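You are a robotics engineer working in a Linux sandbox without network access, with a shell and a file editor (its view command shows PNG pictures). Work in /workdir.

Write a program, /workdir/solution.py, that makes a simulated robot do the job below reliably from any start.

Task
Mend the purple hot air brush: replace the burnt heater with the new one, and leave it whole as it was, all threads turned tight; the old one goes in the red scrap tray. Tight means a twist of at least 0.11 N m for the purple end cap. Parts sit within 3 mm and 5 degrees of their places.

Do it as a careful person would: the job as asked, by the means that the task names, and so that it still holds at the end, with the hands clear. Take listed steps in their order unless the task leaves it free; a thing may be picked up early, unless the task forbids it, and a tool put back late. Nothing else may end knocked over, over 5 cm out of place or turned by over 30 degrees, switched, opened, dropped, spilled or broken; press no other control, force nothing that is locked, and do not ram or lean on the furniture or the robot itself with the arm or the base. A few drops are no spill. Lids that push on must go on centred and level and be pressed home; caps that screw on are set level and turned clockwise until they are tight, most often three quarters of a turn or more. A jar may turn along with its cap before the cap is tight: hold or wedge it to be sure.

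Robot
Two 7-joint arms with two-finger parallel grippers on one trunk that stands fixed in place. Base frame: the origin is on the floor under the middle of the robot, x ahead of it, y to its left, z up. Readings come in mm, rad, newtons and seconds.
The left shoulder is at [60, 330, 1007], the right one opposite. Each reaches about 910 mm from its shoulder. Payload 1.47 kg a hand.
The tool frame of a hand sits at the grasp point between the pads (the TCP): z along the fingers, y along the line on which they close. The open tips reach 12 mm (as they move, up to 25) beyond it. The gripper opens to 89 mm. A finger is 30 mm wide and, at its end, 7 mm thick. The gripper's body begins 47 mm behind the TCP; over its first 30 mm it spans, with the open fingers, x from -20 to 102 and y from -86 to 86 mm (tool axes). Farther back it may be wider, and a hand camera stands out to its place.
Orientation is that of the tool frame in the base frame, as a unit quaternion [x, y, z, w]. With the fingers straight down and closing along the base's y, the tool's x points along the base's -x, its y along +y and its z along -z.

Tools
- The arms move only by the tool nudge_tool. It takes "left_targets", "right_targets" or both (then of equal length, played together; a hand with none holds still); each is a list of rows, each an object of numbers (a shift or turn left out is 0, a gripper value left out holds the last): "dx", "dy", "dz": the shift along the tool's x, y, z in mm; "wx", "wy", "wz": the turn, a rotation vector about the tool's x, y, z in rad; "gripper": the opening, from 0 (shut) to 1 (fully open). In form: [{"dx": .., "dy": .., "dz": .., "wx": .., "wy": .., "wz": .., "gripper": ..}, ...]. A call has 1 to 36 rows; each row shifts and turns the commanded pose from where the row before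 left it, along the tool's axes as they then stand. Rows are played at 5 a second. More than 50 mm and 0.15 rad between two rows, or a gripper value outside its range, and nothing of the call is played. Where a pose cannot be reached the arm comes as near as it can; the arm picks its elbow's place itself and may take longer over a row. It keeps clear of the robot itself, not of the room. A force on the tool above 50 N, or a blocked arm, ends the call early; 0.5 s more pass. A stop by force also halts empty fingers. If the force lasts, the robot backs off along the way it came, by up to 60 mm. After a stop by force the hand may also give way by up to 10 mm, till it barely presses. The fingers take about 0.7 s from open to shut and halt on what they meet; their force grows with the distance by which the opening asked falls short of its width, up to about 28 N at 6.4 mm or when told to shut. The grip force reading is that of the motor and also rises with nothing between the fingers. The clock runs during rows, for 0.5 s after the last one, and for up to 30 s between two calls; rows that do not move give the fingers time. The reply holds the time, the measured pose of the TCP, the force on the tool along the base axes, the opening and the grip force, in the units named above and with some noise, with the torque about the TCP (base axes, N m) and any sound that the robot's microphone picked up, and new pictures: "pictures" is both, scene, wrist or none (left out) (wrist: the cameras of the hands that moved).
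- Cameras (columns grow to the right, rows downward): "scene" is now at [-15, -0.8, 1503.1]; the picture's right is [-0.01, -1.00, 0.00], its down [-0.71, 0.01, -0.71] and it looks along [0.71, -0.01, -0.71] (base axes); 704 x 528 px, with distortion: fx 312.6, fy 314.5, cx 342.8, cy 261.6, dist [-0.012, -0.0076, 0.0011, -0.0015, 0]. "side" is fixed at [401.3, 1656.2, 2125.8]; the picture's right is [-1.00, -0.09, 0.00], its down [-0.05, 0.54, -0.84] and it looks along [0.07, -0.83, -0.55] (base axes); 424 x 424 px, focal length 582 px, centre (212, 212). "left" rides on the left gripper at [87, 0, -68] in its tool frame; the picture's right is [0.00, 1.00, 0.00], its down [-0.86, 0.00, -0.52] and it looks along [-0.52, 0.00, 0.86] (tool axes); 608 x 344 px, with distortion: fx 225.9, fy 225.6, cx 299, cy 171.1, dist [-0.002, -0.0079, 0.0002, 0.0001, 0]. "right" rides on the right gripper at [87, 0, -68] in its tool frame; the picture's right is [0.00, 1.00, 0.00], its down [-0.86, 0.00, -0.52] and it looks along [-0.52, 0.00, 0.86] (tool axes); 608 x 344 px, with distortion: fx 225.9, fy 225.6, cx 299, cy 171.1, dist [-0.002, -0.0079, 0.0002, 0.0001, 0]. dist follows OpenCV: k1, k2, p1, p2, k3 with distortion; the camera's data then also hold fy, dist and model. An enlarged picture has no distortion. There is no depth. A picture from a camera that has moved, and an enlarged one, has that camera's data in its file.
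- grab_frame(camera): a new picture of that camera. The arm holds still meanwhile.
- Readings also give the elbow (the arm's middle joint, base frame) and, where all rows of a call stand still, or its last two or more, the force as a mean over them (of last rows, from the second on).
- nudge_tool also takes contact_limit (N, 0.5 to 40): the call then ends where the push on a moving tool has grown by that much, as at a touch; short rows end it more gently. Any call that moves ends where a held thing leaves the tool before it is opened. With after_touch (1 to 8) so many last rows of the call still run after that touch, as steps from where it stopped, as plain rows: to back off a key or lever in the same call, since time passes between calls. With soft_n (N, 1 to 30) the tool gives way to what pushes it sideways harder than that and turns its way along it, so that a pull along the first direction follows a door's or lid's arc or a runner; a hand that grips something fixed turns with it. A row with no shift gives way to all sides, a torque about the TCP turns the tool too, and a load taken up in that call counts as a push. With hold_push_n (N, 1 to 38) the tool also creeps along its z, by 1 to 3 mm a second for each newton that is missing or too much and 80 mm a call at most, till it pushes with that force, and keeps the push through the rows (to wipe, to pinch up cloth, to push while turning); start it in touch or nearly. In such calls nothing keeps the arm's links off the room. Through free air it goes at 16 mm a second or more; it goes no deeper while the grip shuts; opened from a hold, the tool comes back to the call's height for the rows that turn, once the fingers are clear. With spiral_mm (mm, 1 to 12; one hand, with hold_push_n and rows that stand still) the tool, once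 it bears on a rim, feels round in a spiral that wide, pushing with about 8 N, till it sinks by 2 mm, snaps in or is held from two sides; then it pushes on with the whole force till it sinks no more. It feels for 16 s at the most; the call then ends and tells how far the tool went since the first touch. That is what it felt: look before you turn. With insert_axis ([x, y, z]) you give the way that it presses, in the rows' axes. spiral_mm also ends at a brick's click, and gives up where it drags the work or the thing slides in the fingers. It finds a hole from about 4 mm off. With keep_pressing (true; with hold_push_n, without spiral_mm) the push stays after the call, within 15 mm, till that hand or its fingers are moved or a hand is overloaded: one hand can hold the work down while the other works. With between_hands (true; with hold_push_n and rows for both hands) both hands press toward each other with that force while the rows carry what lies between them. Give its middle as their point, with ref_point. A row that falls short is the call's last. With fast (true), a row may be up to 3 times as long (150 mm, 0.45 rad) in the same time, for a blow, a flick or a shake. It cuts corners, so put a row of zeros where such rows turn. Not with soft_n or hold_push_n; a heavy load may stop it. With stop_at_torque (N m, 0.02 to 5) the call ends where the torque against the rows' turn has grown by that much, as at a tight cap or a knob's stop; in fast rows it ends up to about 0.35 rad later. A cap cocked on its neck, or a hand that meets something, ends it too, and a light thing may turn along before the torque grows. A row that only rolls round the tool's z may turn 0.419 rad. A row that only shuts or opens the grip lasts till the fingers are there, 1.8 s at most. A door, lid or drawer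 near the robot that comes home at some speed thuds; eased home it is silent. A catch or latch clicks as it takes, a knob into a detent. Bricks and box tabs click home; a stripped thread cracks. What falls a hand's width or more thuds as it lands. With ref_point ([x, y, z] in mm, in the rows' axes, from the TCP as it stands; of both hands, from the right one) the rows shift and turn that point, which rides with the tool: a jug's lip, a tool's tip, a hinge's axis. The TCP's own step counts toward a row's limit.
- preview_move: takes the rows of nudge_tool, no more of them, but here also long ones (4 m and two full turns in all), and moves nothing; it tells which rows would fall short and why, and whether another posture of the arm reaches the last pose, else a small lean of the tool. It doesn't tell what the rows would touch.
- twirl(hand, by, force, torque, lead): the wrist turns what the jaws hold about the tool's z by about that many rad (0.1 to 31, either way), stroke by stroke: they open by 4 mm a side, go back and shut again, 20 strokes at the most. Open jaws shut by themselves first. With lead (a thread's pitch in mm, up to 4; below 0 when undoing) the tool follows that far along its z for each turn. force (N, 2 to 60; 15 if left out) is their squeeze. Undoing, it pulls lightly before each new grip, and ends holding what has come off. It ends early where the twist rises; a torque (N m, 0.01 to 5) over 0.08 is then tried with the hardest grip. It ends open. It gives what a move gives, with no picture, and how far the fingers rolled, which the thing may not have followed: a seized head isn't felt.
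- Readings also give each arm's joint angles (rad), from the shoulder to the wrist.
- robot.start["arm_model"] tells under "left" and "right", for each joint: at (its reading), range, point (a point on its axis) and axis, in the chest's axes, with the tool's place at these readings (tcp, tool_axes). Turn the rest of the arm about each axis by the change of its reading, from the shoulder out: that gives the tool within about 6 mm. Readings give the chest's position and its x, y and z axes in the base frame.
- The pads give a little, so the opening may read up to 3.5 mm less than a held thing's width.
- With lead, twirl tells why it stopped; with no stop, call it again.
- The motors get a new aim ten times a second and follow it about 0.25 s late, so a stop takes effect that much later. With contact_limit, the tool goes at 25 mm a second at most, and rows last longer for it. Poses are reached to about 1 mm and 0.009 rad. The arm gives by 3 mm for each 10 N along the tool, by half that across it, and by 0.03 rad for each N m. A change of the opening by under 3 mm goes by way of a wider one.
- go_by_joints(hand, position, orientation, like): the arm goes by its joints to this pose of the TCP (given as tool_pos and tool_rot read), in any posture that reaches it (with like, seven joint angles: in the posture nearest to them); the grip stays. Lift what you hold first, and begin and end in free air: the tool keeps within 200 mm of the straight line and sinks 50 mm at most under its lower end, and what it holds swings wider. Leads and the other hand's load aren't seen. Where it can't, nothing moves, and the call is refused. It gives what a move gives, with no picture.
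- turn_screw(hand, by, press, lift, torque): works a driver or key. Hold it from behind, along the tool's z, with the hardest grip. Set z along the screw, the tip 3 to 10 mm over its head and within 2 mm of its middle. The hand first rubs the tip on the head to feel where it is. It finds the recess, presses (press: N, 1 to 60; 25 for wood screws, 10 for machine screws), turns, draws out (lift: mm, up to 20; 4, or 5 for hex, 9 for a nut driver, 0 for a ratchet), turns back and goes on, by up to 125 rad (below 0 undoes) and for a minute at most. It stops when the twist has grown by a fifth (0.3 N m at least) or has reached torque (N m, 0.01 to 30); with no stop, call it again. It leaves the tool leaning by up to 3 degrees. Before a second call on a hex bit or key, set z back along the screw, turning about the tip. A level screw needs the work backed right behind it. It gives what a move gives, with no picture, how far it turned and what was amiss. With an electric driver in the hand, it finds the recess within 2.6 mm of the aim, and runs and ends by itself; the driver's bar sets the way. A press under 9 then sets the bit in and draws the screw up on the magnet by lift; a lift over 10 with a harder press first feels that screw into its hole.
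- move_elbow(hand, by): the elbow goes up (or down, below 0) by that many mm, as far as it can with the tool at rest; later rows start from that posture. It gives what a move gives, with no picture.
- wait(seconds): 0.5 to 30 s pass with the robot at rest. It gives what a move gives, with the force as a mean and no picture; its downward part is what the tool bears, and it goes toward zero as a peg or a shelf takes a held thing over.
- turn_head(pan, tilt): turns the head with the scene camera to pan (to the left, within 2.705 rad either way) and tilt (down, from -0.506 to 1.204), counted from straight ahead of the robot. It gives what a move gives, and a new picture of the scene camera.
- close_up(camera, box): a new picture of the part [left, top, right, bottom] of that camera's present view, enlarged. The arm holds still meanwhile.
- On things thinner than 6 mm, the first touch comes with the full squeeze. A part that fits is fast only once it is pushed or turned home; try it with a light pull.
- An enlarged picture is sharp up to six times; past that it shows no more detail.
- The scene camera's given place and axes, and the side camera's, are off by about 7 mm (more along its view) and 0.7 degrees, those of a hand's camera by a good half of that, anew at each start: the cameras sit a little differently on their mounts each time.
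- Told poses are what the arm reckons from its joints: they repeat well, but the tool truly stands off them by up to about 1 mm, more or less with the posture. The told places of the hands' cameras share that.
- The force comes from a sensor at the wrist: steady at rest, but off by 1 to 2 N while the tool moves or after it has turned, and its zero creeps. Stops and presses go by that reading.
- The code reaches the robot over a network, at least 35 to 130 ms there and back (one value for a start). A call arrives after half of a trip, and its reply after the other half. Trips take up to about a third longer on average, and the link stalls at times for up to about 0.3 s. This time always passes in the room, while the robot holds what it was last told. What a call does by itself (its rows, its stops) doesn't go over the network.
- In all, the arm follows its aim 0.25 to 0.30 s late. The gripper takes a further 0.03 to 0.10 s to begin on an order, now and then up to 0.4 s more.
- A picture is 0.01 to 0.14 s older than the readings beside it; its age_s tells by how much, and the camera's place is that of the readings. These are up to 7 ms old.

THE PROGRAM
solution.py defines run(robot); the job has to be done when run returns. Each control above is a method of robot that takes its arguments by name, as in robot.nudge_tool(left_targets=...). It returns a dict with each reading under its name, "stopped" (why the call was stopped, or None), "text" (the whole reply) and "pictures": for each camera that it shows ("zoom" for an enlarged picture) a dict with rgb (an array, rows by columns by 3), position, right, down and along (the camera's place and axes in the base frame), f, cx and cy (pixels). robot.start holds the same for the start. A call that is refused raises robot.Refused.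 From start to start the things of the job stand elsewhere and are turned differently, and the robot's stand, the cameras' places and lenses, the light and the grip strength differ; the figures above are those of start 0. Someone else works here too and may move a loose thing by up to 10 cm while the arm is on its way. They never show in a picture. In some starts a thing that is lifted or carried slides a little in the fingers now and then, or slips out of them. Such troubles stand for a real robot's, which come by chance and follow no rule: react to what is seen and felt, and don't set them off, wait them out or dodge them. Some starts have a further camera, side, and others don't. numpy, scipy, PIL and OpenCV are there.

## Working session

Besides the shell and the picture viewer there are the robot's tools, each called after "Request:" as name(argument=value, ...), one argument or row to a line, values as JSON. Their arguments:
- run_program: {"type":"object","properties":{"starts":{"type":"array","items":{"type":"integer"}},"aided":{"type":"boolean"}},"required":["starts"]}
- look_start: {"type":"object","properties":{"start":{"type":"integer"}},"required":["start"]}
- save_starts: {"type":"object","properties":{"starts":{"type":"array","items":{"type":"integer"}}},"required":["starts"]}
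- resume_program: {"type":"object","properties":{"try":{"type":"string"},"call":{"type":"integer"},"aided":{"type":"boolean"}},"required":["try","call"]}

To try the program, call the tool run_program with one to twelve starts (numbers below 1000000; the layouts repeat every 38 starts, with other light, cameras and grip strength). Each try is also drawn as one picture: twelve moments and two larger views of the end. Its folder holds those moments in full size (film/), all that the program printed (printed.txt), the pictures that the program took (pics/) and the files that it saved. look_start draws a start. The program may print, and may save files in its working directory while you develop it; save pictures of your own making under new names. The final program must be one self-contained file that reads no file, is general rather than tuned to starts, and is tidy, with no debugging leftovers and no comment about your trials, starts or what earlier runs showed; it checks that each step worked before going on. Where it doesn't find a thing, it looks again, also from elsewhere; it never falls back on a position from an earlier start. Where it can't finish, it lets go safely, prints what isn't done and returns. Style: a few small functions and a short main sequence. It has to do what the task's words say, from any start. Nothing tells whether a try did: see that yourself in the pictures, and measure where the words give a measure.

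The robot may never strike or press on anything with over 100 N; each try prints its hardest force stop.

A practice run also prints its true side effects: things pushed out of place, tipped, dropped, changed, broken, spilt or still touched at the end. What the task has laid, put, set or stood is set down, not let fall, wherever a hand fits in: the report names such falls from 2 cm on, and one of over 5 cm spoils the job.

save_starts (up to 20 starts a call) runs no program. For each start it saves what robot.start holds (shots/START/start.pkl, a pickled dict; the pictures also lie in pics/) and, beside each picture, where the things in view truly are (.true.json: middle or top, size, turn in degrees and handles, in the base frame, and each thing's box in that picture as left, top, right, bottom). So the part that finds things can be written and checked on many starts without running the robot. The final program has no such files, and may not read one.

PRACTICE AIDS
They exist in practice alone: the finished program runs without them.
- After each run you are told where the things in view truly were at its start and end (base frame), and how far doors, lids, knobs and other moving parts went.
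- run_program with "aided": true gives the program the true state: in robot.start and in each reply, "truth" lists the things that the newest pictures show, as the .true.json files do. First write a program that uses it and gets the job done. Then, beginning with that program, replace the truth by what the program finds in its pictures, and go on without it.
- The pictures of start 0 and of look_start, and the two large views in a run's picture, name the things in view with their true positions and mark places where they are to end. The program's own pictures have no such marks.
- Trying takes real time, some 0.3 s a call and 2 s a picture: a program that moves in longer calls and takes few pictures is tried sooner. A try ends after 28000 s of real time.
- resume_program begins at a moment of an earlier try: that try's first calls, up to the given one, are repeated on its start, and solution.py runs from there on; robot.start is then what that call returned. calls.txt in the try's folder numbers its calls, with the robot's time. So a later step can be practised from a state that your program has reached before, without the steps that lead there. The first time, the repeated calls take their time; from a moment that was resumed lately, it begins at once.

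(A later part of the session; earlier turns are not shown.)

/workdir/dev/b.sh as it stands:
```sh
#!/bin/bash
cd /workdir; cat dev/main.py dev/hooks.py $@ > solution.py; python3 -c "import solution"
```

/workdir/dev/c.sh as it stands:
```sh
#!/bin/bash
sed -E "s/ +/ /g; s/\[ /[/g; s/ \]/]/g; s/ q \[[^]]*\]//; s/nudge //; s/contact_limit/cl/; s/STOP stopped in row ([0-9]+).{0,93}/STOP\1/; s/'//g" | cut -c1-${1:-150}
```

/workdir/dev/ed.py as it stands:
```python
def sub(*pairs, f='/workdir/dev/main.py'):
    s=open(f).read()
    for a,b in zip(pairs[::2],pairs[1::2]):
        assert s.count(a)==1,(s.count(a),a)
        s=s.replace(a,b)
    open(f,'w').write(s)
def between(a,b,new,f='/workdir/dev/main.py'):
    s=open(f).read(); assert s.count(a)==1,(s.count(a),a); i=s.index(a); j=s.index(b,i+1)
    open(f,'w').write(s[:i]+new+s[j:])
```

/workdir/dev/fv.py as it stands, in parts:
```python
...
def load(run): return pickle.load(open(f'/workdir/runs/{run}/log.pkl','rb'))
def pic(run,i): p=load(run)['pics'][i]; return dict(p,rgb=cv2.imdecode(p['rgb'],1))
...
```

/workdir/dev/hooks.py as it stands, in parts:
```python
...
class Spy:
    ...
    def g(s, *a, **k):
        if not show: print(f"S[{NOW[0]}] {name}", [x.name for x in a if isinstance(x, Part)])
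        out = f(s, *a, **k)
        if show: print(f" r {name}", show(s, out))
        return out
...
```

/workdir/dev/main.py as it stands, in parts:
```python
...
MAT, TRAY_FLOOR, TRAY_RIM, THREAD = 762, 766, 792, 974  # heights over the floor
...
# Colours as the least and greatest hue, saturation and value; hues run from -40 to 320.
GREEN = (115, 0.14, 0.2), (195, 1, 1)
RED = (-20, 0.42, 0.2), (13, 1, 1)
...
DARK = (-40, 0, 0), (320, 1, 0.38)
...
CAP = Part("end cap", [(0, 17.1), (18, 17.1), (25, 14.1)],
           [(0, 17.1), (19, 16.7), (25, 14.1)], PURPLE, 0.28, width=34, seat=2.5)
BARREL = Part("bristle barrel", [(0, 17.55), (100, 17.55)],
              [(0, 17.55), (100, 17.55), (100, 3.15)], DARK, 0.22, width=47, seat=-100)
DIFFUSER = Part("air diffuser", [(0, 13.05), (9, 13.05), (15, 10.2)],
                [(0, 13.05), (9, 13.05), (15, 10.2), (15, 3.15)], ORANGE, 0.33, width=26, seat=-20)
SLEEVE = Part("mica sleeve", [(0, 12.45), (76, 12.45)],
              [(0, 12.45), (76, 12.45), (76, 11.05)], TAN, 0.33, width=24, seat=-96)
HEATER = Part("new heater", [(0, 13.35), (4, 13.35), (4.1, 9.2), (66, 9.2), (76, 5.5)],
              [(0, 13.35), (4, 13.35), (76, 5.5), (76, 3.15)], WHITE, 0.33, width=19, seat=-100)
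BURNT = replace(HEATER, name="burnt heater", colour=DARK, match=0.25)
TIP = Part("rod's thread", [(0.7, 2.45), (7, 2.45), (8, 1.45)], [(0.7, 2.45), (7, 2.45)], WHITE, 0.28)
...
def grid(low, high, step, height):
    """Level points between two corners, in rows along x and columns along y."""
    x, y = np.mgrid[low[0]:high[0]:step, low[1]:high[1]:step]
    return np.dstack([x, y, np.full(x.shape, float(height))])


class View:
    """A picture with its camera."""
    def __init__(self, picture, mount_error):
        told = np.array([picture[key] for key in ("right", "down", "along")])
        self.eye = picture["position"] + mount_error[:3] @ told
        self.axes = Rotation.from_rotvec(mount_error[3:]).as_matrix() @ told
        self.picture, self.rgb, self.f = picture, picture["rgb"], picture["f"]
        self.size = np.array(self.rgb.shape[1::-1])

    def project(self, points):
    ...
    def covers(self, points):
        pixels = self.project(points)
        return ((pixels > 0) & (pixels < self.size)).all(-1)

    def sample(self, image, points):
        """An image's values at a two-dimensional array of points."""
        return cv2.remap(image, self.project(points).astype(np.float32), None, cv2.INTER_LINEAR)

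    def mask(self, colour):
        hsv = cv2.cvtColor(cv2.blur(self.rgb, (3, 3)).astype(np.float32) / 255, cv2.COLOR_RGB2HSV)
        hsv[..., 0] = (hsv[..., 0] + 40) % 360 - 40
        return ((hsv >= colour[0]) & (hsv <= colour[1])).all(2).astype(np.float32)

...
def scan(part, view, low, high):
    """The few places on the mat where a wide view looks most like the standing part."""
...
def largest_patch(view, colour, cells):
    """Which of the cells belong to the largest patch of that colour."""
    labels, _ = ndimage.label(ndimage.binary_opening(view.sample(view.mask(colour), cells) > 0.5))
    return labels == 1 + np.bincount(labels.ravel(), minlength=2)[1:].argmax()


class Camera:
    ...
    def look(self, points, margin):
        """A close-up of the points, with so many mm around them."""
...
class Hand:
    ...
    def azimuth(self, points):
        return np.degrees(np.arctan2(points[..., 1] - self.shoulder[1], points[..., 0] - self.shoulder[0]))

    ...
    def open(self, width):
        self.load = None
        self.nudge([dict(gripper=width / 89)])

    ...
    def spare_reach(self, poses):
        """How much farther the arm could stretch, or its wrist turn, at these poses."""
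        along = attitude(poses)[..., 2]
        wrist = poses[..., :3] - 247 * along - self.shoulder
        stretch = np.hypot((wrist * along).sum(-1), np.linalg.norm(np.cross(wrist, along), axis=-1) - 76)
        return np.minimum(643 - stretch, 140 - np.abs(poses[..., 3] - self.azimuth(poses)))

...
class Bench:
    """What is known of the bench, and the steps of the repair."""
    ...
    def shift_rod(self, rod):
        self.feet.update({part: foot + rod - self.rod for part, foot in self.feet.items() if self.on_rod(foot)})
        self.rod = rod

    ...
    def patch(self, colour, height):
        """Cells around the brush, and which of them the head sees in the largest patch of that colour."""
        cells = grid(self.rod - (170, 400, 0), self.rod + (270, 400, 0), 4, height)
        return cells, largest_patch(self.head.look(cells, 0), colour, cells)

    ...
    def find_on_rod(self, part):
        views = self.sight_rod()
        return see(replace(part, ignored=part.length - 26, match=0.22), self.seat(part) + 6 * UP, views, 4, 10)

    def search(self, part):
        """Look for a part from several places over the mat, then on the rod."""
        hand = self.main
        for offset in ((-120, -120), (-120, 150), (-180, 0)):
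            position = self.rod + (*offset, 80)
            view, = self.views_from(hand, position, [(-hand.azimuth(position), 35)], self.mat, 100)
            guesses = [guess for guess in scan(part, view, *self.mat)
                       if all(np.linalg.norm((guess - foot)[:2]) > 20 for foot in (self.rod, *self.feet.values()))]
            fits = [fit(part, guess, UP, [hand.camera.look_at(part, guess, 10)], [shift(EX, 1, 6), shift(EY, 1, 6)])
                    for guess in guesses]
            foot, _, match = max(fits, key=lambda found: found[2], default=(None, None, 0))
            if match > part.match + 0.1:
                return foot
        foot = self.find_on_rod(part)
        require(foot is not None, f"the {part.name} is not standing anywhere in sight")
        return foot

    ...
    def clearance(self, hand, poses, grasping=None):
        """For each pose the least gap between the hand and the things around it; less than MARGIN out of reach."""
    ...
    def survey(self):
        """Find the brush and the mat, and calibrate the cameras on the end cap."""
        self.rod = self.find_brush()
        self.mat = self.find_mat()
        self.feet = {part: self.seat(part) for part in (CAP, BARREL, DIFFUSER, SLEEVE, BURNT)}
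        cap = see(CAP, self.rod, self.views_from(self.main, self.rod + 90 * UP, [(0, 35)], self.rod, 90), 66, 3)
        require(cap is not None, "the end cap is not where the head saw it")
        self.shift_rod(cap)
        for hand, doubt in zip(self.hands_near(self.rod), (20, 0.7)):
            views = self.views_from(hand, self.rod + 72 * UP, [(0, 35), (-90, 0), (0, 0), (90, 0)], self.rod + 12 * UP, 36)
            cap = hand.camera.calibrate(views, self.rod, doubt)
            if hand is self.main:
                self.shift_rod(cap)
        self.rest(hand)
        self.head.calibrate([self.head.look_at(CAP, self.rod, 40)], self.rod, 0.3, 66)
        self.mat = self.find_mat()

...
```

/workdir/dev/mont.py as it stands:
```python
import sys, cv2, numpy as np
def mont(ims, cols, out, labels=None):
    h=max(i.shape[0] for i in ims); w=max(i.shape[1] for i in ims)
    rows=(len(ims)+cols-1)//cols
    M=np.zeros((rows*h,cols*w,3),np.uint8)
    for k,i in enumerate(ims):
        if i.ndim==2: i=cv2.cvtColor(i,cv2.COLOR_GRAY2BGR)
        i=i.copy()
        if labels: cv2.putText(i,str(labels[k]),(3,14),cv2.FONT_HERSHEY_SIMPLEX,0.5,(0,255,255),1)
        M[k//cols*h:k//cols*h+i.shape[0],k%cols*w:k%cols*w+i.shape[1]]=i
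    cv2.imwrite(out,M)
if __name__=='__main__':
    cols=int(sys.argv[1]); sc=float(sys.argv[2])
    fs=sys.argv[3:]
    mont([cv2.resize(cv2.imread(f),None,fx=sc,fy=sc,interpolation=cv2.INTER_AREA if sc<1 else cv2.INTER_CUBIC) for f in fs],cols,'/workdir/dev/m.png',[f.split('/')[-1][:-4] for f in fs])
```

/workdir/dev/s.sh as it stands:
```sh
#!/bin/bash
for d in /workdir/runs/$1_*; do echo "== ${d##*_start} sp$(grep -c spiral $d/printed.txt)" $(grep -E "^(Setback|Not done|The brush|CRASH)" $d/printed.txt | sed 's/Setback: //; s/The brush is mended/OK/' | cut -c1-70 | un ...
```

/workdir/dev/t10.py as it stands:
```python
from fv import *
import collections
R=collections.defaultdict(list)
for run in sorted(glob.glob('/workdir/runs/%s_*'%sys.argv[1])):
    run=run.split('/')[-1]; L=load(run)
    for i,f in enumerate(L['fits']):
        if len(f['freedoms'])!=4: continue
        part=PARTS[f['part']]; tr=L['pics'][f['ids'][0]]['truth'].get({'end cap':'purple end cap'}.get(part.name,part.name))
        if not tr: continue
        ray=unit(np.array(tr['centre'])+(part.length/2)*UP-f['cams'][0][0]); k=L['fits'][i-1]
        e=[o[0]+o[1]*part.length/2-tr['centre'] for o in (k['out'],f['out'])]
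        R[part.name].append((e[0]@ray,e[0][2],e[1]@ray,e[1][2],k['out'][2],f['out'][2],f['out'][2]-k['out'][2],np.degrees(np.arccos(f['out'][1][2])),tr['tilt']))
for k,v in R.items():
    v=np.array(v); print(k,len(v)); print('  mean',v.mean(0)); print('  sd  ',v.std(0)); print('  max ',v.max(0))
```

```bash
cd /workdir; for s in 40 5 50 51 54 55; do echo == $s; grep -v '^  m' runs/020_start$s/printed.txt | grep -B1 -m3 "Setback" | grep "^ f" | dev/c.sh 130; done; grep -m1 -B12 -A4 "fell short" runs/020_start55/printed.txt | dev/c.sh 140; grep -h calibrate runs/020_*/printed.txt | grep left | dev/c.sh | sed 's/array//g; s/r calibrate//'
```

```text
== 40
 f20 end cap l[24] k2 [575.9 313.5 762.] d [1.1 -0.5 0.] lean 0.0 s 0.27 err [2.9 -1.5 0.5] tilt 0 yaw 43.0
 f82 end cap l[88] k2 [575.6 313. 762.] d [0.4 -1.8 0.] lean 0.0 s 0.27 err [2.6 -1. 0.5] tilt 0 yaw 43.0
 f88 end cap l[96] k2 [575.7 313.6 762.] d [1. -0.8 0.] lean 0.0 s 0.27 err [2.7 -0.4 0.5] tilt 0 yaw 43.0
== 5
 f19 end cap l[24] k2 [527.9 330.1 762.] d [3.5 -1.6 0.] lean 0.0 s 0.27 err [1.9 -0.9 0.5] tilt 0 yaw 43.0
 f50 new heater l[58] k4 [566. 138. 861.8] d [-5. 0.9 -17.4] lean 3.6 s 0.41 err [-0.9 -1.1 -18.4] tilt 1 yaw -53.0
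 f61 new heater l[65] k4 [570.7 138.1 883.7] d [1.2 0.6 2.5] lean 7.8 s 0.44 err [8. -2.6 2.4] tilt 1 yaw -56.0
== 50
 f20 end cap l[24] k2 [583.8 374.7 762.] d [-2.1 0.4 0.] lean 0.0 s 0.27 err [-1.2 0.7 0.5] tilt 0 yaw 45.0
 f55 mica sleeve l[64] k4 [644.9 185.7 968.5] d [22. -5.2 12.6] lean 11.8 s 0.37 err [9.4 -1.5 11.7] tilt 0 yaw -89.0
 f61 mica sleeve l[71] k2 [736.9 388.3 762.] d [-0.9 0.1 0.] lean 0.0 s 0.32 err [-4.1 2.3 0.] tilt 0 yaw -90.0
== 51
 f19 end cap l[23] k2 [633.7 307.8 762.] d [-1.6 1.5 0.] lean 0.0 s 0.26 err [-2.3 0.8 0.5] tilt 0 yaw 42.0
 f30 bristle barrel l[39] k2 [712.4 266.3 762.] d [1.2 0. 0.] lean 0.0 s 0.21 err [-2.6 0.3 0.] tilt 0 yaw -90.0
 f36 bristle barrel l[48, 49] k3 [669.2 91. 884.] d [0. 0.1 -3.4] lean 0.0 s 0.13 err [-45.8 -175. 122.] tilt 0 yaw -90.0
== 54
 f20 end cap l[25] k2 [487.1 319.9 762.] d [-3.2 1.8 0.] lean 0.0 s 0.21 err [-2.9 1.9 0.5] tilt 0 yaw 44.0
 f28 bristle barrel l[36] k2 [554.9 274.6 762.] d [-3.4 0.5 0.] lean 0.0 s 0.18 err [-4.1 1.6 0.] tilt 0 yaw -88.0
 f35 bristle barrel l[46, 47] k3 [520.5 89.3 887.9] d [0.1 0.1 -4.4] lean 0.0 s 0.14 err [-38.5 -183.7 125.9] tilt 0 yaw -88.0
== 55
 f20 end cap l[24] k2 [577.8 325.4 762.] d [2.5 -3.3 0.] lean 0.0 s 0.20 err [4.8 -0.6 0.5] tilt 0 yaw -145.0
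 r choose_grasp (left, array([621. , 140.4, 979.5, -18.7, 0.]))
 m[233.3] l n1 [621.2 140.1 1042. 41.3 -0.1] F [0. 0. 0.] Tz 0.0 w 42.0 
 m[235.7] l n9 [621.4 140.6 1027. -18.9 -0.1] F [0. -0.1 -0.1] Tz -0.01 w 42.0 
 m[238.7] l n12 {cl: 6} [620.7 140.3 978.9 -18.6 -0.1] F [0. 0. 0.1] Tz 0.0 w 42.0 
 m[240.3] l n1 [620.6 140.3 979. -18.6 -0.1] F [0.1 0.2 0.2] Tz -0.01 w 25.2 
 m[241.9] l n5 {cl: 12} [620.6 140.3 987. -18.6 -0.1] F [-0.1 -0.2 -0.3] Tz -0.01 w 25.2 
 m[243.7] l n6 {cl: 12} [621.2 140.4 1015.1 -18.6 -0.1] F [0. 0.2 -0.5] Tz 0.0 w 25.2 
 r lift True
S[243.7] set_down []
 m[244.5] l n1 [621.2 140.5 1026.7 -18.6 -0.2] F [0. 0.3 -0.6] Tz 0.01 w 25.2 
 m[246.1] l n2 [634.7 162.8 1028.3 -27.3 -0.2] F [-5.2 -9.3 -1.8] Tz -0.01 w 25.2 
 m[246.9] l n1 [634.7 163.4 1028.6 -27.2 -0.2] F [-4.8 -11. -0.9] Tz 0.03 w 25.2 
Setback: the left hand fell short.
 m[249.5] l n10 {cl: 6} [638.6 174.5 1036.8 -26.5 -0.1] F [0.2 -0.1 -0.1] Tz 0.0 w 25.2 
 m[250.3] l n1 {cl: 6} [638.6 175. 1037.7 -26.5 0.1] F [-0.1 -0.1 -0.2] Tz 0.0 w 25.2 
 r lift True
 r free_spot (array([667. , 268.4, 762.]), [627.0, -50.0, 766.0])
  (left, ([620.3, 139. , 971.1]), ([2.1, -3. , 0.3, 1.2, -0.4, -1.2]))
  (left, ([620.8, 90. , 969.3]), ([-2.3, -3.4, -0.2, 0.8, 0.7, 1.3]))
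  (left, ([669.9, 189. , 974.3]), ([-3.9, 2.7, 1. , -0.2, 0.7, 0.1]))
  (left, ([570.4, 139.7, 969.9]), ([-3.6, -0.8, 0.9, 1.4, 0.9, 0.7]))
  (left, ([619.9, 190.3, 979.4]), ([-3.1, 1.1, 0.6, -1.6, 0.4, 1.9]))
  (left, ([669.3, 90.3, 979.2]), ([-0.3, 2.9, 1.9, -0.2, 0.1, -1.]))
  (left, ([520.8, 38.6, 970.8]), ([0.4, -6. , -1.1, 0.6, -0.4, 2.5]))
  (left, ([669.8, 139.6, 970.7]), ([-3.1, -2.5, 0.7, 7.8, 2.3, -1.5]))
  (left, ([520.3, 90.1, 983.6]), ([1.1, 5.6, 3.3, -0.5, -0.2, -0.8]))
  (left, ([621.3, 140.7, 967.3]), ([-0.9, -2.3, -1.3, 1.3, 0.4, -0.]))
  (left, ([570.7, 89.9, 975.]), ([1.1, 6.9, 1.5, 0.2, -0.4, 2.]))
  (left, ([620.4, 140.3, 973.8]), ([2.1, 1.5, 1. , 0.8, -0.5, -1.]))
```

```bash
cd /workdir; grep -v '^  m' runs/020_start53/printed.txt | head -19 | dev/c.sh 130 | sed 's/array//g'; python3 dev/fv.py 480 4 020_start53:p12,p13,p0,p2
```

```text
S[7.9] survey []
 f0 end cap s[1] k2 [687.5 132.9 974.] d [7.5 0.9 0.] lean 0.0 s 0.51 err [17.5 -7.1 -0.5] tilt 0 yaw -90.0
 f1 end cap l[3] k3 [669.9 135.6 970.4] d [-17.6 2.7 -3.6] lean 0.0 s 0.29 err [-0.1 -4.4 -4.1] tilt 0 yaw -90.0
 f2 end cap l[4] k3 [666.9 136.6 972.5] d [-3. 0.9 2.1] lean 0.0 s 0.37 err [-3.1 -3.4 -2.] tilt 0 yaw -90.0
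 f3 end cap l[5] k3 [666.2 141. 971.3] d [-3.7 5.4 0.9] lean 0.0 s 0.46 err [-3.8 1. -3.2] tilt 0 yaw -90.0
 f4 end cap l[6] k3 [666.9 137.6 971.5] d [-3. 2. 1.1] lean 0.0 s 0.46 err [-3.1 -2.4 -3.] tilt 0 yaw -90.0
 f5 end cap l[7] k3 [673.4 138.8 972.] d [3.5 3.1 1.6] lean 0.0 s 0.43 err [3.4 -1.2 -2.5] tilt 0 yaw -90.0
 r calibrate (left, ([669.8, 139.6, 970.7]), ([-3.1, -2.5, 0.7, 7.8, 2.3, -1.5]))
 f6 end cap r[8] k3 [671.5 137.8 979.3] d [1.7 -1.8 8.7] lean 0.0 s 0.43 err [1.5 -2.2 4.8] tilt 0 yaw -90.0
 f7 end cap r[9] k3 [671.9 138. 980.] d [2. -1.7 9.4] lean 0.0 s 0.44 err [1.9 -2. 5.5] tilt 0 yaw -90.0
 f8 end cap r[10] k3 [672. 137.8 980.] d [2.2 -1.8 9.3] lean 0.0 s 0.45 err [2. -2.2 5.5] tilt 0 yaw -90.0
 f9 end cap r[11] k3 [671.9 138. 978.8] d [2. -1.7 8.2] lean 0.0 s 0.41 err [1.9 -2. 4.3] tilt 0 yaw -90.0
 r calibrate (right, ([669.3, 139.5, 970.7]), ([-2.6, -0. , 8.6, -0.3, 0.8, 0.3]))
 f10 end cap s[12] k3 [676.4 130.6 982.2] d [6.6 -9.1 11.5] lean 0.0 s 0.51 err [6.4 -9.4 7.7] tilt 0 yaw -90.0
 r calibrate (scene, ([669.9, 139.6, 970.7]), ([-2.4, 3.7, 0.1, 6.3, 3.7, 1.5]))
S[59.9] search [new heater]
Setback: the left hand cannot get a view.
S[62.4] search [new heater]
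Setback: the left hand cannot get a view.
```

View /workdir/dev/m.png

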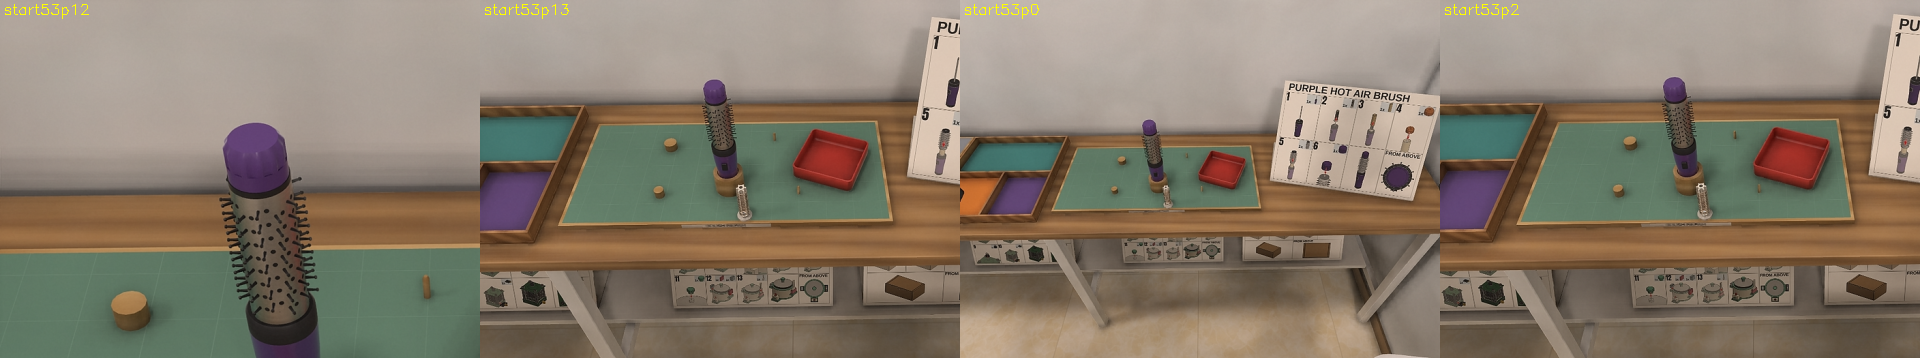

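```bash
cd /workdir; cat > dev/t11.py <<'EOF'
from fv import *
import collections
def hsv(c): h=cv2.cvtColor(np.float32(c).reshape(1,-1,3)/255,cv2.COLOR_RGB2HSV)[0]; h[:,0]=(h[:,0]+40)%360-40; return h
M=collections.defaultdict(list); C=collections.defaultdict(list)
for run in sorted(glob.glob('/workdir/runs/019_*')+glob.glob('/workdir/runs/020_*')):
    run=run.split('/')[-1]; L=load(run); rod=np.array(L['pics'][0]['truth']['purple end cap']['centre'])
    for i,p in enumerate(L['pics']):
        if (p['cam']=='scene' and 600<p['f']<1000) or (p['cam']!='scene' and p['f']<300):
            v=View(pic(run,i),np.zeros(6)); cells=grid(rod-(60,200,0),rod+(150,200,0),6,MAT)
            m=np.median(v.sample(v.rgb,cells)[v.covers(cells)],axis=0); M[p['cam']].append(np.r_[m,hsv(m)[0],v.sample(v.mask(GREEN),cells).mean()])
for k,v in M.items(): v=np.array(v); print(k,len(v)); print(np.percentile(v,[0,10,50,90,100],axis=0))
print(sorted(set((p['cam'],round(p['f'],-2)) for p in L['pics'])))
EOF
cd dev; python3 t11.py
```

```text
scene 176
[[ 74.   100.    85.   122.73   0.17   0.39   0.47]
 [ 79.   107.    93.   133.82   0.22   0.42   0.69]
 [ 87.5  119.   105.   153.45   0.26   0.47   0.76]
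 [ 99.   132.   117.   161.3    0.3    0.52   0.81]
 [102.   135.   124.   168.95   0.33   0.53   0.85]]
left 54
[[ 67.    99.    89.   127.5    0.15   0.39   0.6 ]
 [ 78.3  106.3   93.   131.56   0.2    0.42   0.65]
 [ 92.   121.   102.5  142.79   0.23   0.47   0.73]
 [100.7  133.7  123.1  165.44   0.29   0.52   0.77]
 [105.   148.   137.   169.79   0.35   0.58   0.78]]
[('left', 300.0), ('left', 400.0), ('left', 500.0), ('left', 600.0), ('left', 700.0), ('left', 800.0), ('left', 900.0), ('left', 1000.0), ('left', 1300.0), ('right', 400.0), ('right', 500.0), ('right', 700.0), ('right', 800.0), ('scene', 500.0), ('scene', 700.0), ('scene', 2200.0)]
```

```bash
cd /workdir; python3 - <<'EOF'
import sys; sys.path.insert(0,'/workdir/dev')
from ed import *
sub('''        self.shift_rod(cap)
        for hand''','''        self.shift_rod(np.r_[cap[:2], THREAD])
        for hand''',
'self.rod, 90), 66, 3)','self.rod, 90), 66, 6)',
'''GREEN = (115, 0.14, 0.2), (195, 1, 1)''','''MAT_RGB = 88, 120, 105  # in neutral light
GREEN = (115, 0.14, 0.2), (195, 1, 1)''',
'''    def mask(self, colour):
        hsv = cv2.cvtColor(cv2.blur(self.rgb, (3, 3)).astype(np.float32) / 255, cv2.COLOR_RGB2HSV)
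''','''    def balanced(self, brush):
        """This view, with its colours corrected by the mat around the brush."""
        cells = grid(brush - (60, 200, 0), brush + (150, 200, 0), 6, MAT)
        self.gain = MAT_RGB / np.median(self.sample(self.rgb, cells)[self.covers(cells)], axis=0)
        return self

    def mask(self, colour):
        hsv = cv2.cvtColor(np.float32(cv2.blur(self.rgb, (3, 3)) / 255 * self.gain), cv2.COLOR_RGB2HSV)
''',
'''        self.size = np.array(self.rgb.shape[1::-1])
''','''        self.size, self.gain = np.array(self.rgb.shape[1::-1]), 1
''',
'largest_patch(self.head.look(cells, 0), colour','largest_patch(self.head.look(cells, 0).balanced(self.rod), colour',
'scan(part, view, *self.mat)','scan(part, view.balanced(self.rod), *self.mat)',
'PURPLE, 0.28,','PURPLE, 0.22,','DARK, 0.22,','DARK, 0.19,','ORANGE, 0.33','ORANGE, 0.26','TAN, 0.33','TAN, 0.26','WHITE, 0.33','WHITE, 0.26',
'colour=DARK, match=0.25)','colour=DARK)','part.match + 0.1:','part.match + 0.12:','match=0.22)','match=0.2)')
EOF
cat > dev/x2.py <<'EOF'

_put = Bench.put_on
DONE = set()
def put_on(s, part):
    if part not in DONE and part is not HEATER: DONE.add(part); s.feet.pop(part, None)
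    _put(s, part)
Bench.put_on = put_on
EOF
dev/b.sh dev/x2.py
```

```text
(no output)
```

Request:
run_program(
  starts=[39,40,5,41,50,51,52,53,54,55,42,76],
  aided=true,
)

```text
start 39: the program ran to its end; ended at 754 s after 449 calls; force stops 0; side effects: none; picture: runs/021_start39/film.png
truly, at the start (base frame, mm): bristle barrel middle [620.0, 140.0, 924.0], turned -90.0 degrees; new heater middle [557.0, 11.0, 800.0], turned 168.0 degrees; purple end cap middle [620.0, 140.0, 987.0], turned -90.0 degrees; scrap top [725.0, -80.0, 766.0], turned -90.0 degrees
truly, at the end (base frame, mm): bristle barrel middle [620.0, 137.0, 931.0], turned -91.0 degrees; new heater middle [620.0, 138.0, 919.0], turned 166.0 degrees; purple end cap middle [620.0, 137.0, 993.0], turned 29.0 degrees; burnt heater middle [725.0, -86.0, 804.0], turned -117.0 degrees; scrap top [725.0, -80.0, 766.0], turned -90.0 degrees; brush leaflet middle [665.0, -446.0, 883.0], turned -71.0 degrees

start 40: the program ran to its end; ended at 742 s after 441 calls; force stops 0; side effects: none; picture: runs/021_start40/film.png
truly, at the start (base frame, mm): bristle barrel middle [620.0, 90.0, 924.0], turned -90.0 degrees; new heater middle [570.0, 8.0, 800.0], turned -144.0 degrees; purple end cap middle [620.0, 90.0, 987.0], turned -90.0 degrees; scrap top [671.0, -98.0, 766.0], turned -7.0 degrees
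truly, at the end (base frame, mm): bristle barrel middle [620.0, 90.0, 931.0], turned -91.0 degrees; new heater middle [620.0, 90.0, 919.0], turned -145.0 degrees; purple end cap middle [620.0, 90.0, 993.0], turned 23.0 degrees; burnt heater middle [672.0, -100.0, 804.0], turned -90.0 degrees; scrap top [671.0, -98.0, 766.0], turned -7.0 degrees; brush leaflet middle [655.0, -496.0, 883.0], turned -85.0 degrees

start 5: the program ran to its end; ended at 786 s after 471 calls; force stops 0; side effects: none; picture: runs/021_start5/film.png
truly, at the start (base frame, mm): bristle barrel middle [570.0, 140.0, 924.0], turned -90.0 degrees; new heater middle [619.0, 209.0, 800.0], turned -84.0 degrees; purple end cap middle [570.0, 140.0, 987.0], turned -90.0 degrees; scrap top [602.0, -42.0, 766.0], turned -155.0 degrees
truly, at the end (base frame, mm): bristle barrel middle [569.0, 143.0, 931.0], turned -91.0 degrees; new heater middle [569.0, 142.0, 919.0], turned -51.0 degrees; purple end cap middle [569.0, 143.0, 993.0], turned 20.0 degrees; burnt heater middle [600.0, -46.0, 804.0], turned -97.0 degrees; scrap top [602.0, -42.0, 766.0], turned -155.0 degrees; brush leaflet middle [618.0, -410.0, 883.0], turned -75.0 degrees

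start 41: the program ran to its end; ended at 749 s after 455 calls; force stops 0; side effects: none; picture: runs/021_start41/film.png
truly, at the start (base frame, mm): bristle barrel middle [620.0, 40.0, 924.0], turned -90.0 degrees; new heater middle [604.0, -32.0, 800.0], turned -106.0 degrees; purple end cap middle [620.0, 40.0, 987.0], turned -90.0 degrees; scrap top [725.0, -180.0, 766.0], turned -90.0 degrees; purple brush handle middle [619.0, 40.0, 872.0], turned -90.0 degrees
truly, at the end (base frame, mm): bristle barrel middle [619.0, 42.0, 931.0], turned -89.0 degrees; new heater middle [620.0, 41.0, 919.0], turned -167.0 degrees; purple end cap middle [620.0, 42.0, 993.0], turned 19.0 degrees; burnt heater middle [726.0, -177.0, 804.0], turned -100.0 degrees; scrap top [725.0, -180.0, 766.0], turned -90.0 degrees

start 50: the program ran to its end; ended at 759 s after 429 calls; force stops 0; side effects: none; picture: runs/021_start50/film.png
truly, at the start (base frame, mm): bristle barrel middle [620.0, 190.0, 924.0], turned -90.0 degrees; new heater middle [546.0, -1.0, 800.0], turned 136.0 degrees; purple end cap middle [620.0, 190.0, 987.0], turned -90.0 degrees; scrap top [665.0, 10.0, 766.0], turned -140.0 degrees
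truly, at the end (base frame, mm): bristle barrel middle [622.0, 190.0, 931.0], turned -90.0 degrees; new heater middle [621.0, 190.0, 919.0], turned 135.0 degrees; purple end cap middle [622.0, 190.0, 993.0], turned 23.0 degrees; burnt heater middle [670.0, 12.0, 804.0], turned -90.0 degrees; scrap top [665.0, 10.0, 766.0], turned -140.0 degrees

start 51: the program ran to its end; ended at 849 s after 467 calls; force stops 0; side effects: none; picture: runs/021_start51/film.png
truly, at the start (base frame, mm): bristle barrel middle [670.0, 90.0, 924.0], turned -90.0 degrees; new heater middle [717.0, 37.0, 800.0], turned -121.0 degrees; purple end cap middle [670.0, 90.0, 987.0], turned -90.0 degrees; scrap top [687.0, -125.0, 766.0], turned 131.0 degrees
truly, at the end (base frame, mm): bristle barrel middle [672.0, 94.0, 931.0], turned -91.0 degrees; new heater middle [672.0, 93.0, 919.0], turned 164.0 degrees; purple end cap middle [673.0, 94.0, 993.0], turned 30.0 degrees; burnt heater middle [686.0, -123.0, 804.0], turned -105.0 degrees; scrap top [687.0, -125.0, 766.0], turned 131.0 degrees

start 52: the program ran to its end; ended at 770 s after 442 calls; force stops 0; side effects: none; picture: runs/021_start52/film.png
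truly, at the start (base frame, mm): bristle barrel middle [520.0, 40.0, 924.0], turned -90.0 degrees; new heater middle [515.0, -35.0, 800.0], turned -158.0 degrees; purple end cap middle [520.0, 40.0, 987.0], turned -90.0 degrees; scrap top [625.0, -180.0, 766.0], turned -90.0 degrees; purple brush handle middle [519.0, 40.0, 872.0], turned -90.0 degrees; brush repair board middle [570.0, 40.0, 777.0], turned -90.0 degrees
truly, at the end (base frame, mm): bristle barrel middle [518.0, 39.0, 931.0], turned -92.0 degrees; new heater middle [519.0, 39.0, 919.0], turned 147.0 degrees; purple end cap middle [519.0, 39.0, 993.0], turned 24.0 degrees; burnt heater middle [631.0, -186.0, 804.0], turned -110.0 degrees; scrap top [625.0, -180.0, 766.0], turned -90.0 degrees; brush leaflet middle [578.0, -563.0, 883.0], turned -83.0 degrees

start 53: the program ran to its end; ended at 67 s after 50 calls; force stops 0; side effects: none; picture: runs/021_start53/film.png
truly, at the start (base frame, mm): bristle barrel middle [670.0, 140.0, 924.0], turned -90.0 degrees; new heater middle [597.0, 107.0, 800.0], turned 95.0 degrees; purple end cap middle [670.0, 140.0, 987.0], turned -90.0 degrees; scrap top [726.0, -54.0, 766.0], turned 159.0 degrees
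truly, at the end (base frame, mm): bristle barrel middle [670.0, 140.0, 924.0], turned -90.0 degrees; new heater middle [597.0, 107.0, 800.0], turned 95.0 degrees; purple end cap middle [670.0, 140.0, 987.0], turned -90.0 degrees; scrap top [726.0, -54.0, 766.0], turned 159.0 degrees

start 54: the program ran to its end; ended at 748 s after 442 calls; force stops 0; side effects: none; picture: runs/021_start54/film.png
truly, at the start (base frame, mm): bristle barrel middle [520.0, 90.0, 924.0], turned -90.0 degrees; new heater middle [544.0, 157.0, 800.0], turned 63.0 degrees; purple end cap middle [520.0, 90.0, 987.0], turned -90.0 degrees; scrap top [601.0, -35.0, 766.0], turned 151.0 degrees; purple brush handle middle [519.0, 90.0, 872.0], turned -90.0 degrees
truly, at the end (base frame, mm): bristle barrel middle [519.0, 90.0, 931.0], turned -90.0 degrees; new heater middle [520.0, 90.0, 919.0], turned 113.0 degrees; purple end cap middle [520.0, 90.0, 993.0], turned 26.0 degrees; burnt heater middle [602.0, -32.0, 804.0], turned -90.0 degrees; scrap top [601.0, -35.0, 766.0], turned 151.0 degrees; brush leaflet middle [576.0, -510.0, 883.0], turned -97.0 degrees

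start 55: the program ran to its end; ended at 751 s after 443 calls; force stops 0; side effects: none; picture: runs/021_start55/film.png
truly, at the start (base frame, mm): bristle barrel middle [620.0, 140.0, 924.0], turned -90.0 degrees; new heater middle [676.0, 143.0, 800.0], turned -58.0 degrees; purple end cap middle [620.0, 140.0, 987.0], turned -90.0 degrees; scrap top [623.0, -61.0, 766.0], turned -79.0 degrees; purple brush handle middle [619.0, 140.0, 872.0], turned -90.0 degrees
truly, at the end (base frame, mm): bristle barrel middle [621.0, 141.0, 931.0], turned -92.0 degrees; new heater middle [622.0, 140.0, 919.0], turned 61.0 degrees; purple end cap middle [623.0, 140.0, 993.0], turned 21.0 degrees; burnt heater middle [629.0, -60.0, 804.0], turned -90.0 degrees; scrap top [623.0, -61.0, 766.0], turned -79.0 degrees

start 42: the program ran to its end; ended at 758 s after 441 calls; force stops 0; side effects: none; picture: runs/021_start42/film.png
truly, at the start (base frame, mm): bristle barrel middle [620.0, 140.0, 924.0], turned -90.0 degrees; new heater middle [588.0, -36.0, 800.0], turned -5.0 degrees; purple end cap middle [620.0, 140.0, 987.0], turned -90.0 degrees; scrap top [725.0, -80.0, 766.0], turned -90.0 degrees
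truly, at the end (base frame, mm): bristle barrel middle [619.0, 139.0, 931.0], turned -90.0 degrees; new heater middle [619.0, 140.0, 919.0], turned -6.0 degrees; purple end cap middle [619.0, 140.0, 993.0], turned 30.0 degrees; burnt heater middle [729.0, -73.0, 804.0], turned -105.0 degrees; scrap top [725.0, -80.0, 766.0], turned -90.0 degrees; brush leaflet middle [661.0, -460.0, 883.0], turned -80.0 degrees

start 76: the program ran to its end; ended at 774 s after 457 calls; force stops 0; side effects: none; picture: runs/021_start76/film.png
truly, at the start (base frame, mm): bristle barrel middle [570.0, 90.0, 924.0], turned -90.0 degrees; new heater middle [644.0, 48.0, 800.0], turned 112.0 degrees; purple end cap middle [570.0, 90.0, 987.0], turned -90.0 degrees; scrap top [675.0, -130.0, 766.0], turned -90.0 degrees; purple brush handle middle [569.0, 90.0, 872.0], turned -90.0 degrees
truly, at the end (base frame, mm): bristle barrel middle [566.0, 89.0, 931.0], turned -88.0 degrees; new heater middle [567.0, 90.0, 919.0], turned 7.0 degrees; purple end cap middle [565.0, 89.0, 993.0], turned 23.0 degrees; burnt heater middle [677.0, -132.0, 804.0], turned -110.0 degrees; scrap top [674.0, -130.0, 766.0], turned -90.0 degrees
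```

```bash
cd /workdir; dev/s.sh 021; cd dev; python3 t10.py 021 | grep -v "^  sd"; cat > /tmp/t.py <<'EOF'
import sys; sys.path.insert(0,'/workdir/dev')
from fv import *
class R: start=pickle.load(open('/workdir/shots/0/start.pkl','rb'))
B=Bench(R); B.rod=np.r_[670,140,974.]; B.mat=np.array([B.rod+[-85,-295,-212],B.rod+[185,295,-212]]); h=B.main
p=B.rod+(-120,-120,80); poses=np.array([np.r_[p,h.azimuth(p)+t,tl] for t in range(-90,91,30) for tl in (0,35)])
print(B.clearance(h,poses),h.spare_reach(poses))
run='021_start53'; v=View(pic(run,13),np.zeros(6)); cells=grid(B.rod-(170,400,0),B.rod+(270,400,0),4,MAT); g=largest_patch(v.balanced(B.rod),GREEN,cells); print(g.sum(),cells[g].min(0),cells[g].max(0))
cv2.imwrite('m.png',cv2.resize(np.hstack([v.sample(v.rgb,cells)[:,:,::-1],np.dstack([g*255]*3).astype(np.uint8)]),None,fx=3,fy=3))
EOF
python3 /tmp/t.py
```

```text
== 39 sp0 OK.|
== 40 sp0 OK.|
== 41 sp0 OK.|
== 42 sp0 OK.|
== 5 sp0 OK.|
== 50 sp0 OK.|
== 51 sp0 the left hand was stopped on its way.|OK.|
== 52 sp0 OK.|
== 53 sp0 5 the left hand cannot get a view.|Not done: locate the new heater; take off the end cap; take off the br|
== 54 sp0 OK.|
== 55 sp1 OK.|
== 76 sp1 OK.|
end cap 22
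  mean [-0.27 -0.01  0.39 -0.54  0.49  0.51  0.02  0.6   0.18]
  max  [1.69 2.91 1.88 0.07 0.56 0.56 0.21 1.36 1.  ]
bristle barrel 24
  mean [ 0.19 -0.21 -1.22  1.21  0.36  0.37  0.01  3.6   0.29]
  max  [ 1.61  1.4   4.8  12.07  0.42  0.42  0.05  8.78  1.  ]
air diffuser 22
  mean [ 0.64 -0.58  0.11 -0.09  0.56  0.58  0.02  0.73  0.23]
  max  [3.67 0.56 2.5  1.69 0.61 0.63 0.13 1.6  1.  ]
mica sleeve 22
  mean [ 0.48 -0.44  3.65 -2.49  0.47  0.45 -0.01  2.59  0.36]
  max  [ 2.24  0.71 21.26  0.17  0.52  0.53  0.04 19.01  1.  ]
burnt heater 11
  mean [ 0.73 -0.76  1.91 -2.    0.58  0.61  0.03  1.05  0.18]
  max  [ 2.15  0.5  10.96  0.21  0.64  0.67  0.1   3.04  1.  ]
new heater 11
  mean [-0.04 -0.12  1.39 -1.49  0.41  0.42  0.01  2.01  0.18]
  max  [0.95 0.8  8.55 0.32 0.46 0.47 0.05 6.3  1.  ]
[115.79 106.7  102.07  94.96  98.07  94.21  96.35  95.31 106.52 117.21 130.24 114.45 120.   105.62] [ 50.    50.    59.67  80.    59.67 110.    59.67 140.    59.67 110.    59.67  80.    50.    50.  ]
4313 [608. 116. 762.] [872. 424. 762.]
```

View /workdir/dev/m.png

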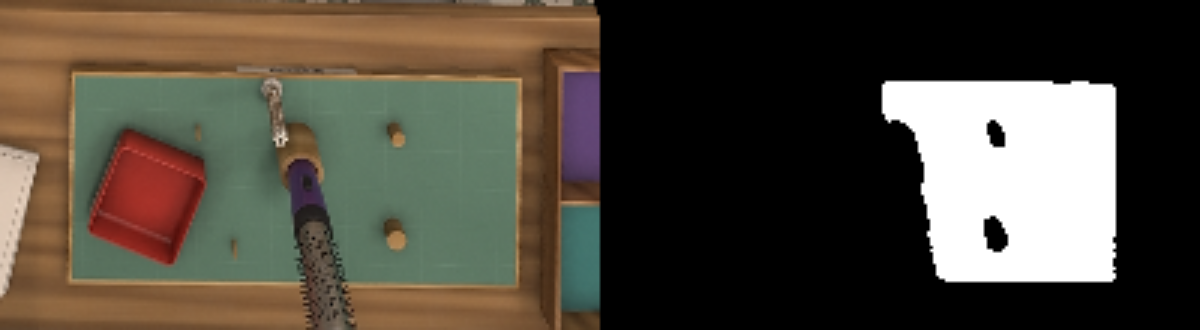

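```bash
cd /workdir; grep -m1 -B9 -A3 "Setback" runs/021_start51/printed.txt | dev/c.sh 150; grep -h "choose_grasp" runs/021_start51/printed.txt | dev/c.sh | sed -n 5,6p;  grep -h -B5 -A3 spiral runs/021_start{55,76}/printed.txt | dev/c.sh 190; grep -h -E " k2 .* err" runs/021_*/printed.txt | python3 -c "
import sys,re,numpy as np
for l in sys.stdin:
    s=float(re.search(r' s ([0-9.]+)',l)[1]); e=np.array(re.search(r'err \[([^]]*)\]',l)[1].split(),float); name=re.search(r'f\d+ (.*?) [lrs]\[',l)[1]
    print(name.replace(' ','_'),int(np.linalg.norm(e)<7),s) if ' s[' not in l else 0
" | python3 -c "
import sys,collections,numpy as np
D=collections.defaultdict(list)
for l in sys.stdin: a,b,c=l.split(); D[a,b].append(float(c))
for k in sorted(D): print(k,len(D[k]),np.percentile(D[k],[0,5,50,95,100]).round(2))"
```

```text
 f56 air diffuser l[68] k2 [770.9 -27.3 762.] d [-0.5 0.4 0.] lean 0.0 s 0.56 err [-1.1 2.7 0.5] tilt 0 yaw -80.0
 f57 air diffuser l[69] k2 [650.3 224. 762.] d [-1. -0.3 0.] lean 0.0 s 0.13 
 r choose_grasp (left, array([770.9, -27.3, 793.6, -21.4, 20.]))
 m[546.8] l n1 [549.4 -28.8 1057.4 3.4 35.1] F [0.9 -0.4 0.1] Tz 0.01 w 41.4 
 m[549.2] l n8 [770.5 -27.7 838.4 -21.4 19.8] F [0.6 0.2 0.5] Tz -0.03 w 41.4 
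 f58 air diffuser l[70] k2 [771.9 -29.7 762.] d [1. -2.4 0.] lean 0.0 s 0.48 err [-0.1 0.3 0.5] tilt 0 yaw -80.0
 m[550.3] l n1 {cl: 6} [771.7 -29.5 837.2 -21.4 20.] F [-0.2 0.1 -0.1] Tz 0.0 w 41.4 
 m[553.4] l n12 {cl: 6} [777.9 -32.2 815.9 -21.6 21.8] F [0. 0.1 0.1] Tz -0.01 w 41.4 [the left forearm leant on something, up to 28 N]
 m[555.4] l n6 {cl: 6} [777.9 -34.6 814.4 -21.6 22.] F [0. 0. 0.1] Tz 0.0 w 41.4 STOP6h [the left forearm leant on something, up to 52 N, hardest pres
Setback: the left hand was stopped on its way.
 m[556.5] l n2 [778.7 -32.2 836.9 -21.5 21.9] F [0.2 0. 0.2] Tz 0.0 w 41.4 [the left forearm leant on something, up to 6 N, hardest press of base, tru
 m[557.4] l n1 [778. -35.2 837.9 -21.5 21.9] F [0.1 -0.5 -0.3] Tz 0.03 w 41.4 [hardest press of base, trunk or arm so far: 52 N, stops so far: 1]
 m[560.5] l n3 [677. -29. 851.2 -3.1 16.6] F [-0.1 0.1 0.1] Tz 0.0 w 41.4 [hardest press of base, trunk or arm so far: 52 N, stops so far: 1]
 r choose_grasp (left, array([713.5, 34.6, 841.9, 53.5, 40.]))
 r choose_grasp (left, array([766.5, 174.9, 835. , -21.4, 20.]))
 m[569.9] l n36 {cl: 4} [623. 135.8 1020.5 -19.2 20.3] F [0.3 0. -0.8] Tz 0.01 w 48.8 
 m[574.8] l n26 {cl: 4} [623.2 136.2 982.1 -19.2 20.3] F [0.3 0.3 0.2] Tz -0.01 w 48.8 STOP22 
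 f69 bristle barrel l[81] k2 [622.1 135.6 884.] d [-0.5 -0.7 0.] lean 0.0 s 0.32 err [0.1 0.7 0.] tilt 0 yaw -90.0
 f70 bristle barrel l[81] k4 [635.3 131.2 887.1] d [12.8 -5.1 3.1] lean 7.8 s 0.35 err [6.9 -1.5 2.6] tilt 0 yaw -90.0
 m[575.9] l n1 [622.9 136.2 984.5 -19.2 20.3] F [0. 0. -0.8] Tz 0.0 w 48.8 
 m[593.3] l n3 {hold_push_n: 8, spiral_mm: 5} [626.3 140.8 977. -20.1 19.8] F [-3.7 2. 8.] Tz -0.03 w 48.8 [the left tool went since the first touch: [3.0, 4.6, -5.3]]
 m[594.1] l n1 [624.4 141.7 976.9 -20. 19.7] F [1.1 -0.2 -0.2] Tz -0.01 w 48.8 
 m[595.3] l n3 {cl: 4} [624.1 141.7 977. -20. 19.8] F [0.2 0. 0.9] Tz 0.01 w 48.8 STOP3i 
 m[596.3] l n1 [624.1 141.7 977. -20. 19.8] F [0. 0.1 0.1] Tz 0.0 w 62.8 
--
 m[591.9] l n36 {cl: 4} [567.4 90.7 1022.4 -25.4 20.2] F [0.5 0.2 -0.6] Tz -0.03 w 48.0 
 m[597.4] l n26 {cl: 4} [567.1 91.4 981.2 -25.5 20.3] F [0.2 -0.1 0.7] Tz 0.01 w 48.0 STOP24 
 f70 bristle barrel l[82] k2 [566.7 91.4 883.9] d [0.4 -0.1 0.] lean 0.0 s 0.37 err [-0.4 1.6 -0.1] tilt 1 yaw -90.0
 f71 bristle barrel l[82] k4 [574.9 87.9 887.4] d [8.5 -3.6 3.5] lean 3.7 s 0.42 err [4.9 -0.5 3.3] tilt 1 yaw -90.0
 m[598.5] l n1 [567. 91.5 982.5 -25.4 20.2] F [0.1 0. -0.7] Tz -0.01 w 48.0 
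 m[616.0] l n3 {hold_push_n: 8, spiral_mm: 5} [564.4 90.3 976.3 -26.1 21.1] F [1. -1.3 9.8] Tz -0.03 w 47.2 [the left tool went since the first touch: [-2.9, -1.2, -0.6]]
 m[616.9] l n1 [564.4 90.7 976.3 -26.1 20.7] F [3. -0.3 2.1] Tz -0.02 w 47.2 
 m[618.2] l n4 {cl: 4} [564.6 91.1 976.6 -26.2 20.6] F [2.7 -0.6 -0.1] Tz 0.0 w 47.2 STOP4i 
 m[619.2] l n1 [563. 91.3 975.8 -26.1 20.] F [0. -0.3 -0.1] Tz 0.01 w 62.8 
('air_diffuser', '0') 1 [0.22 0.22 0.22 0.22 0.22]
('air_diffuser', '1') 78 [0.46 0.48 0.56 0.62 0.63]
('bristle_barrel', '0') 1 [0.21 0.21 0.21 0.21 0.21]
('bristle_barrel', '1') 72 [0.31 0.32 0.36 0.45 0.5 ]
('burnt_heater', '1') 22 [0.47 0.53 0.65 0.71 0.72]
('end_cap', '0') 7 [0.17 0.18 0.19 0.46 0.46]
('end_cap', '1') 78 [0.32 0.37 0.46 0.52 0.56]
('mica_sleeve', '0') 9 [0.13 0.14 0.21 0.31 0.31]
('mica_sleeve', '1') 74 [0.39 0.44 0.59 0.67 0.71]
('new_heater', '0') 1 [0.12 0.12 0.12 0.12 0.12]
('new_heater', '1') 48 [0.32 0.39 0.61 0.65 0.66]
```

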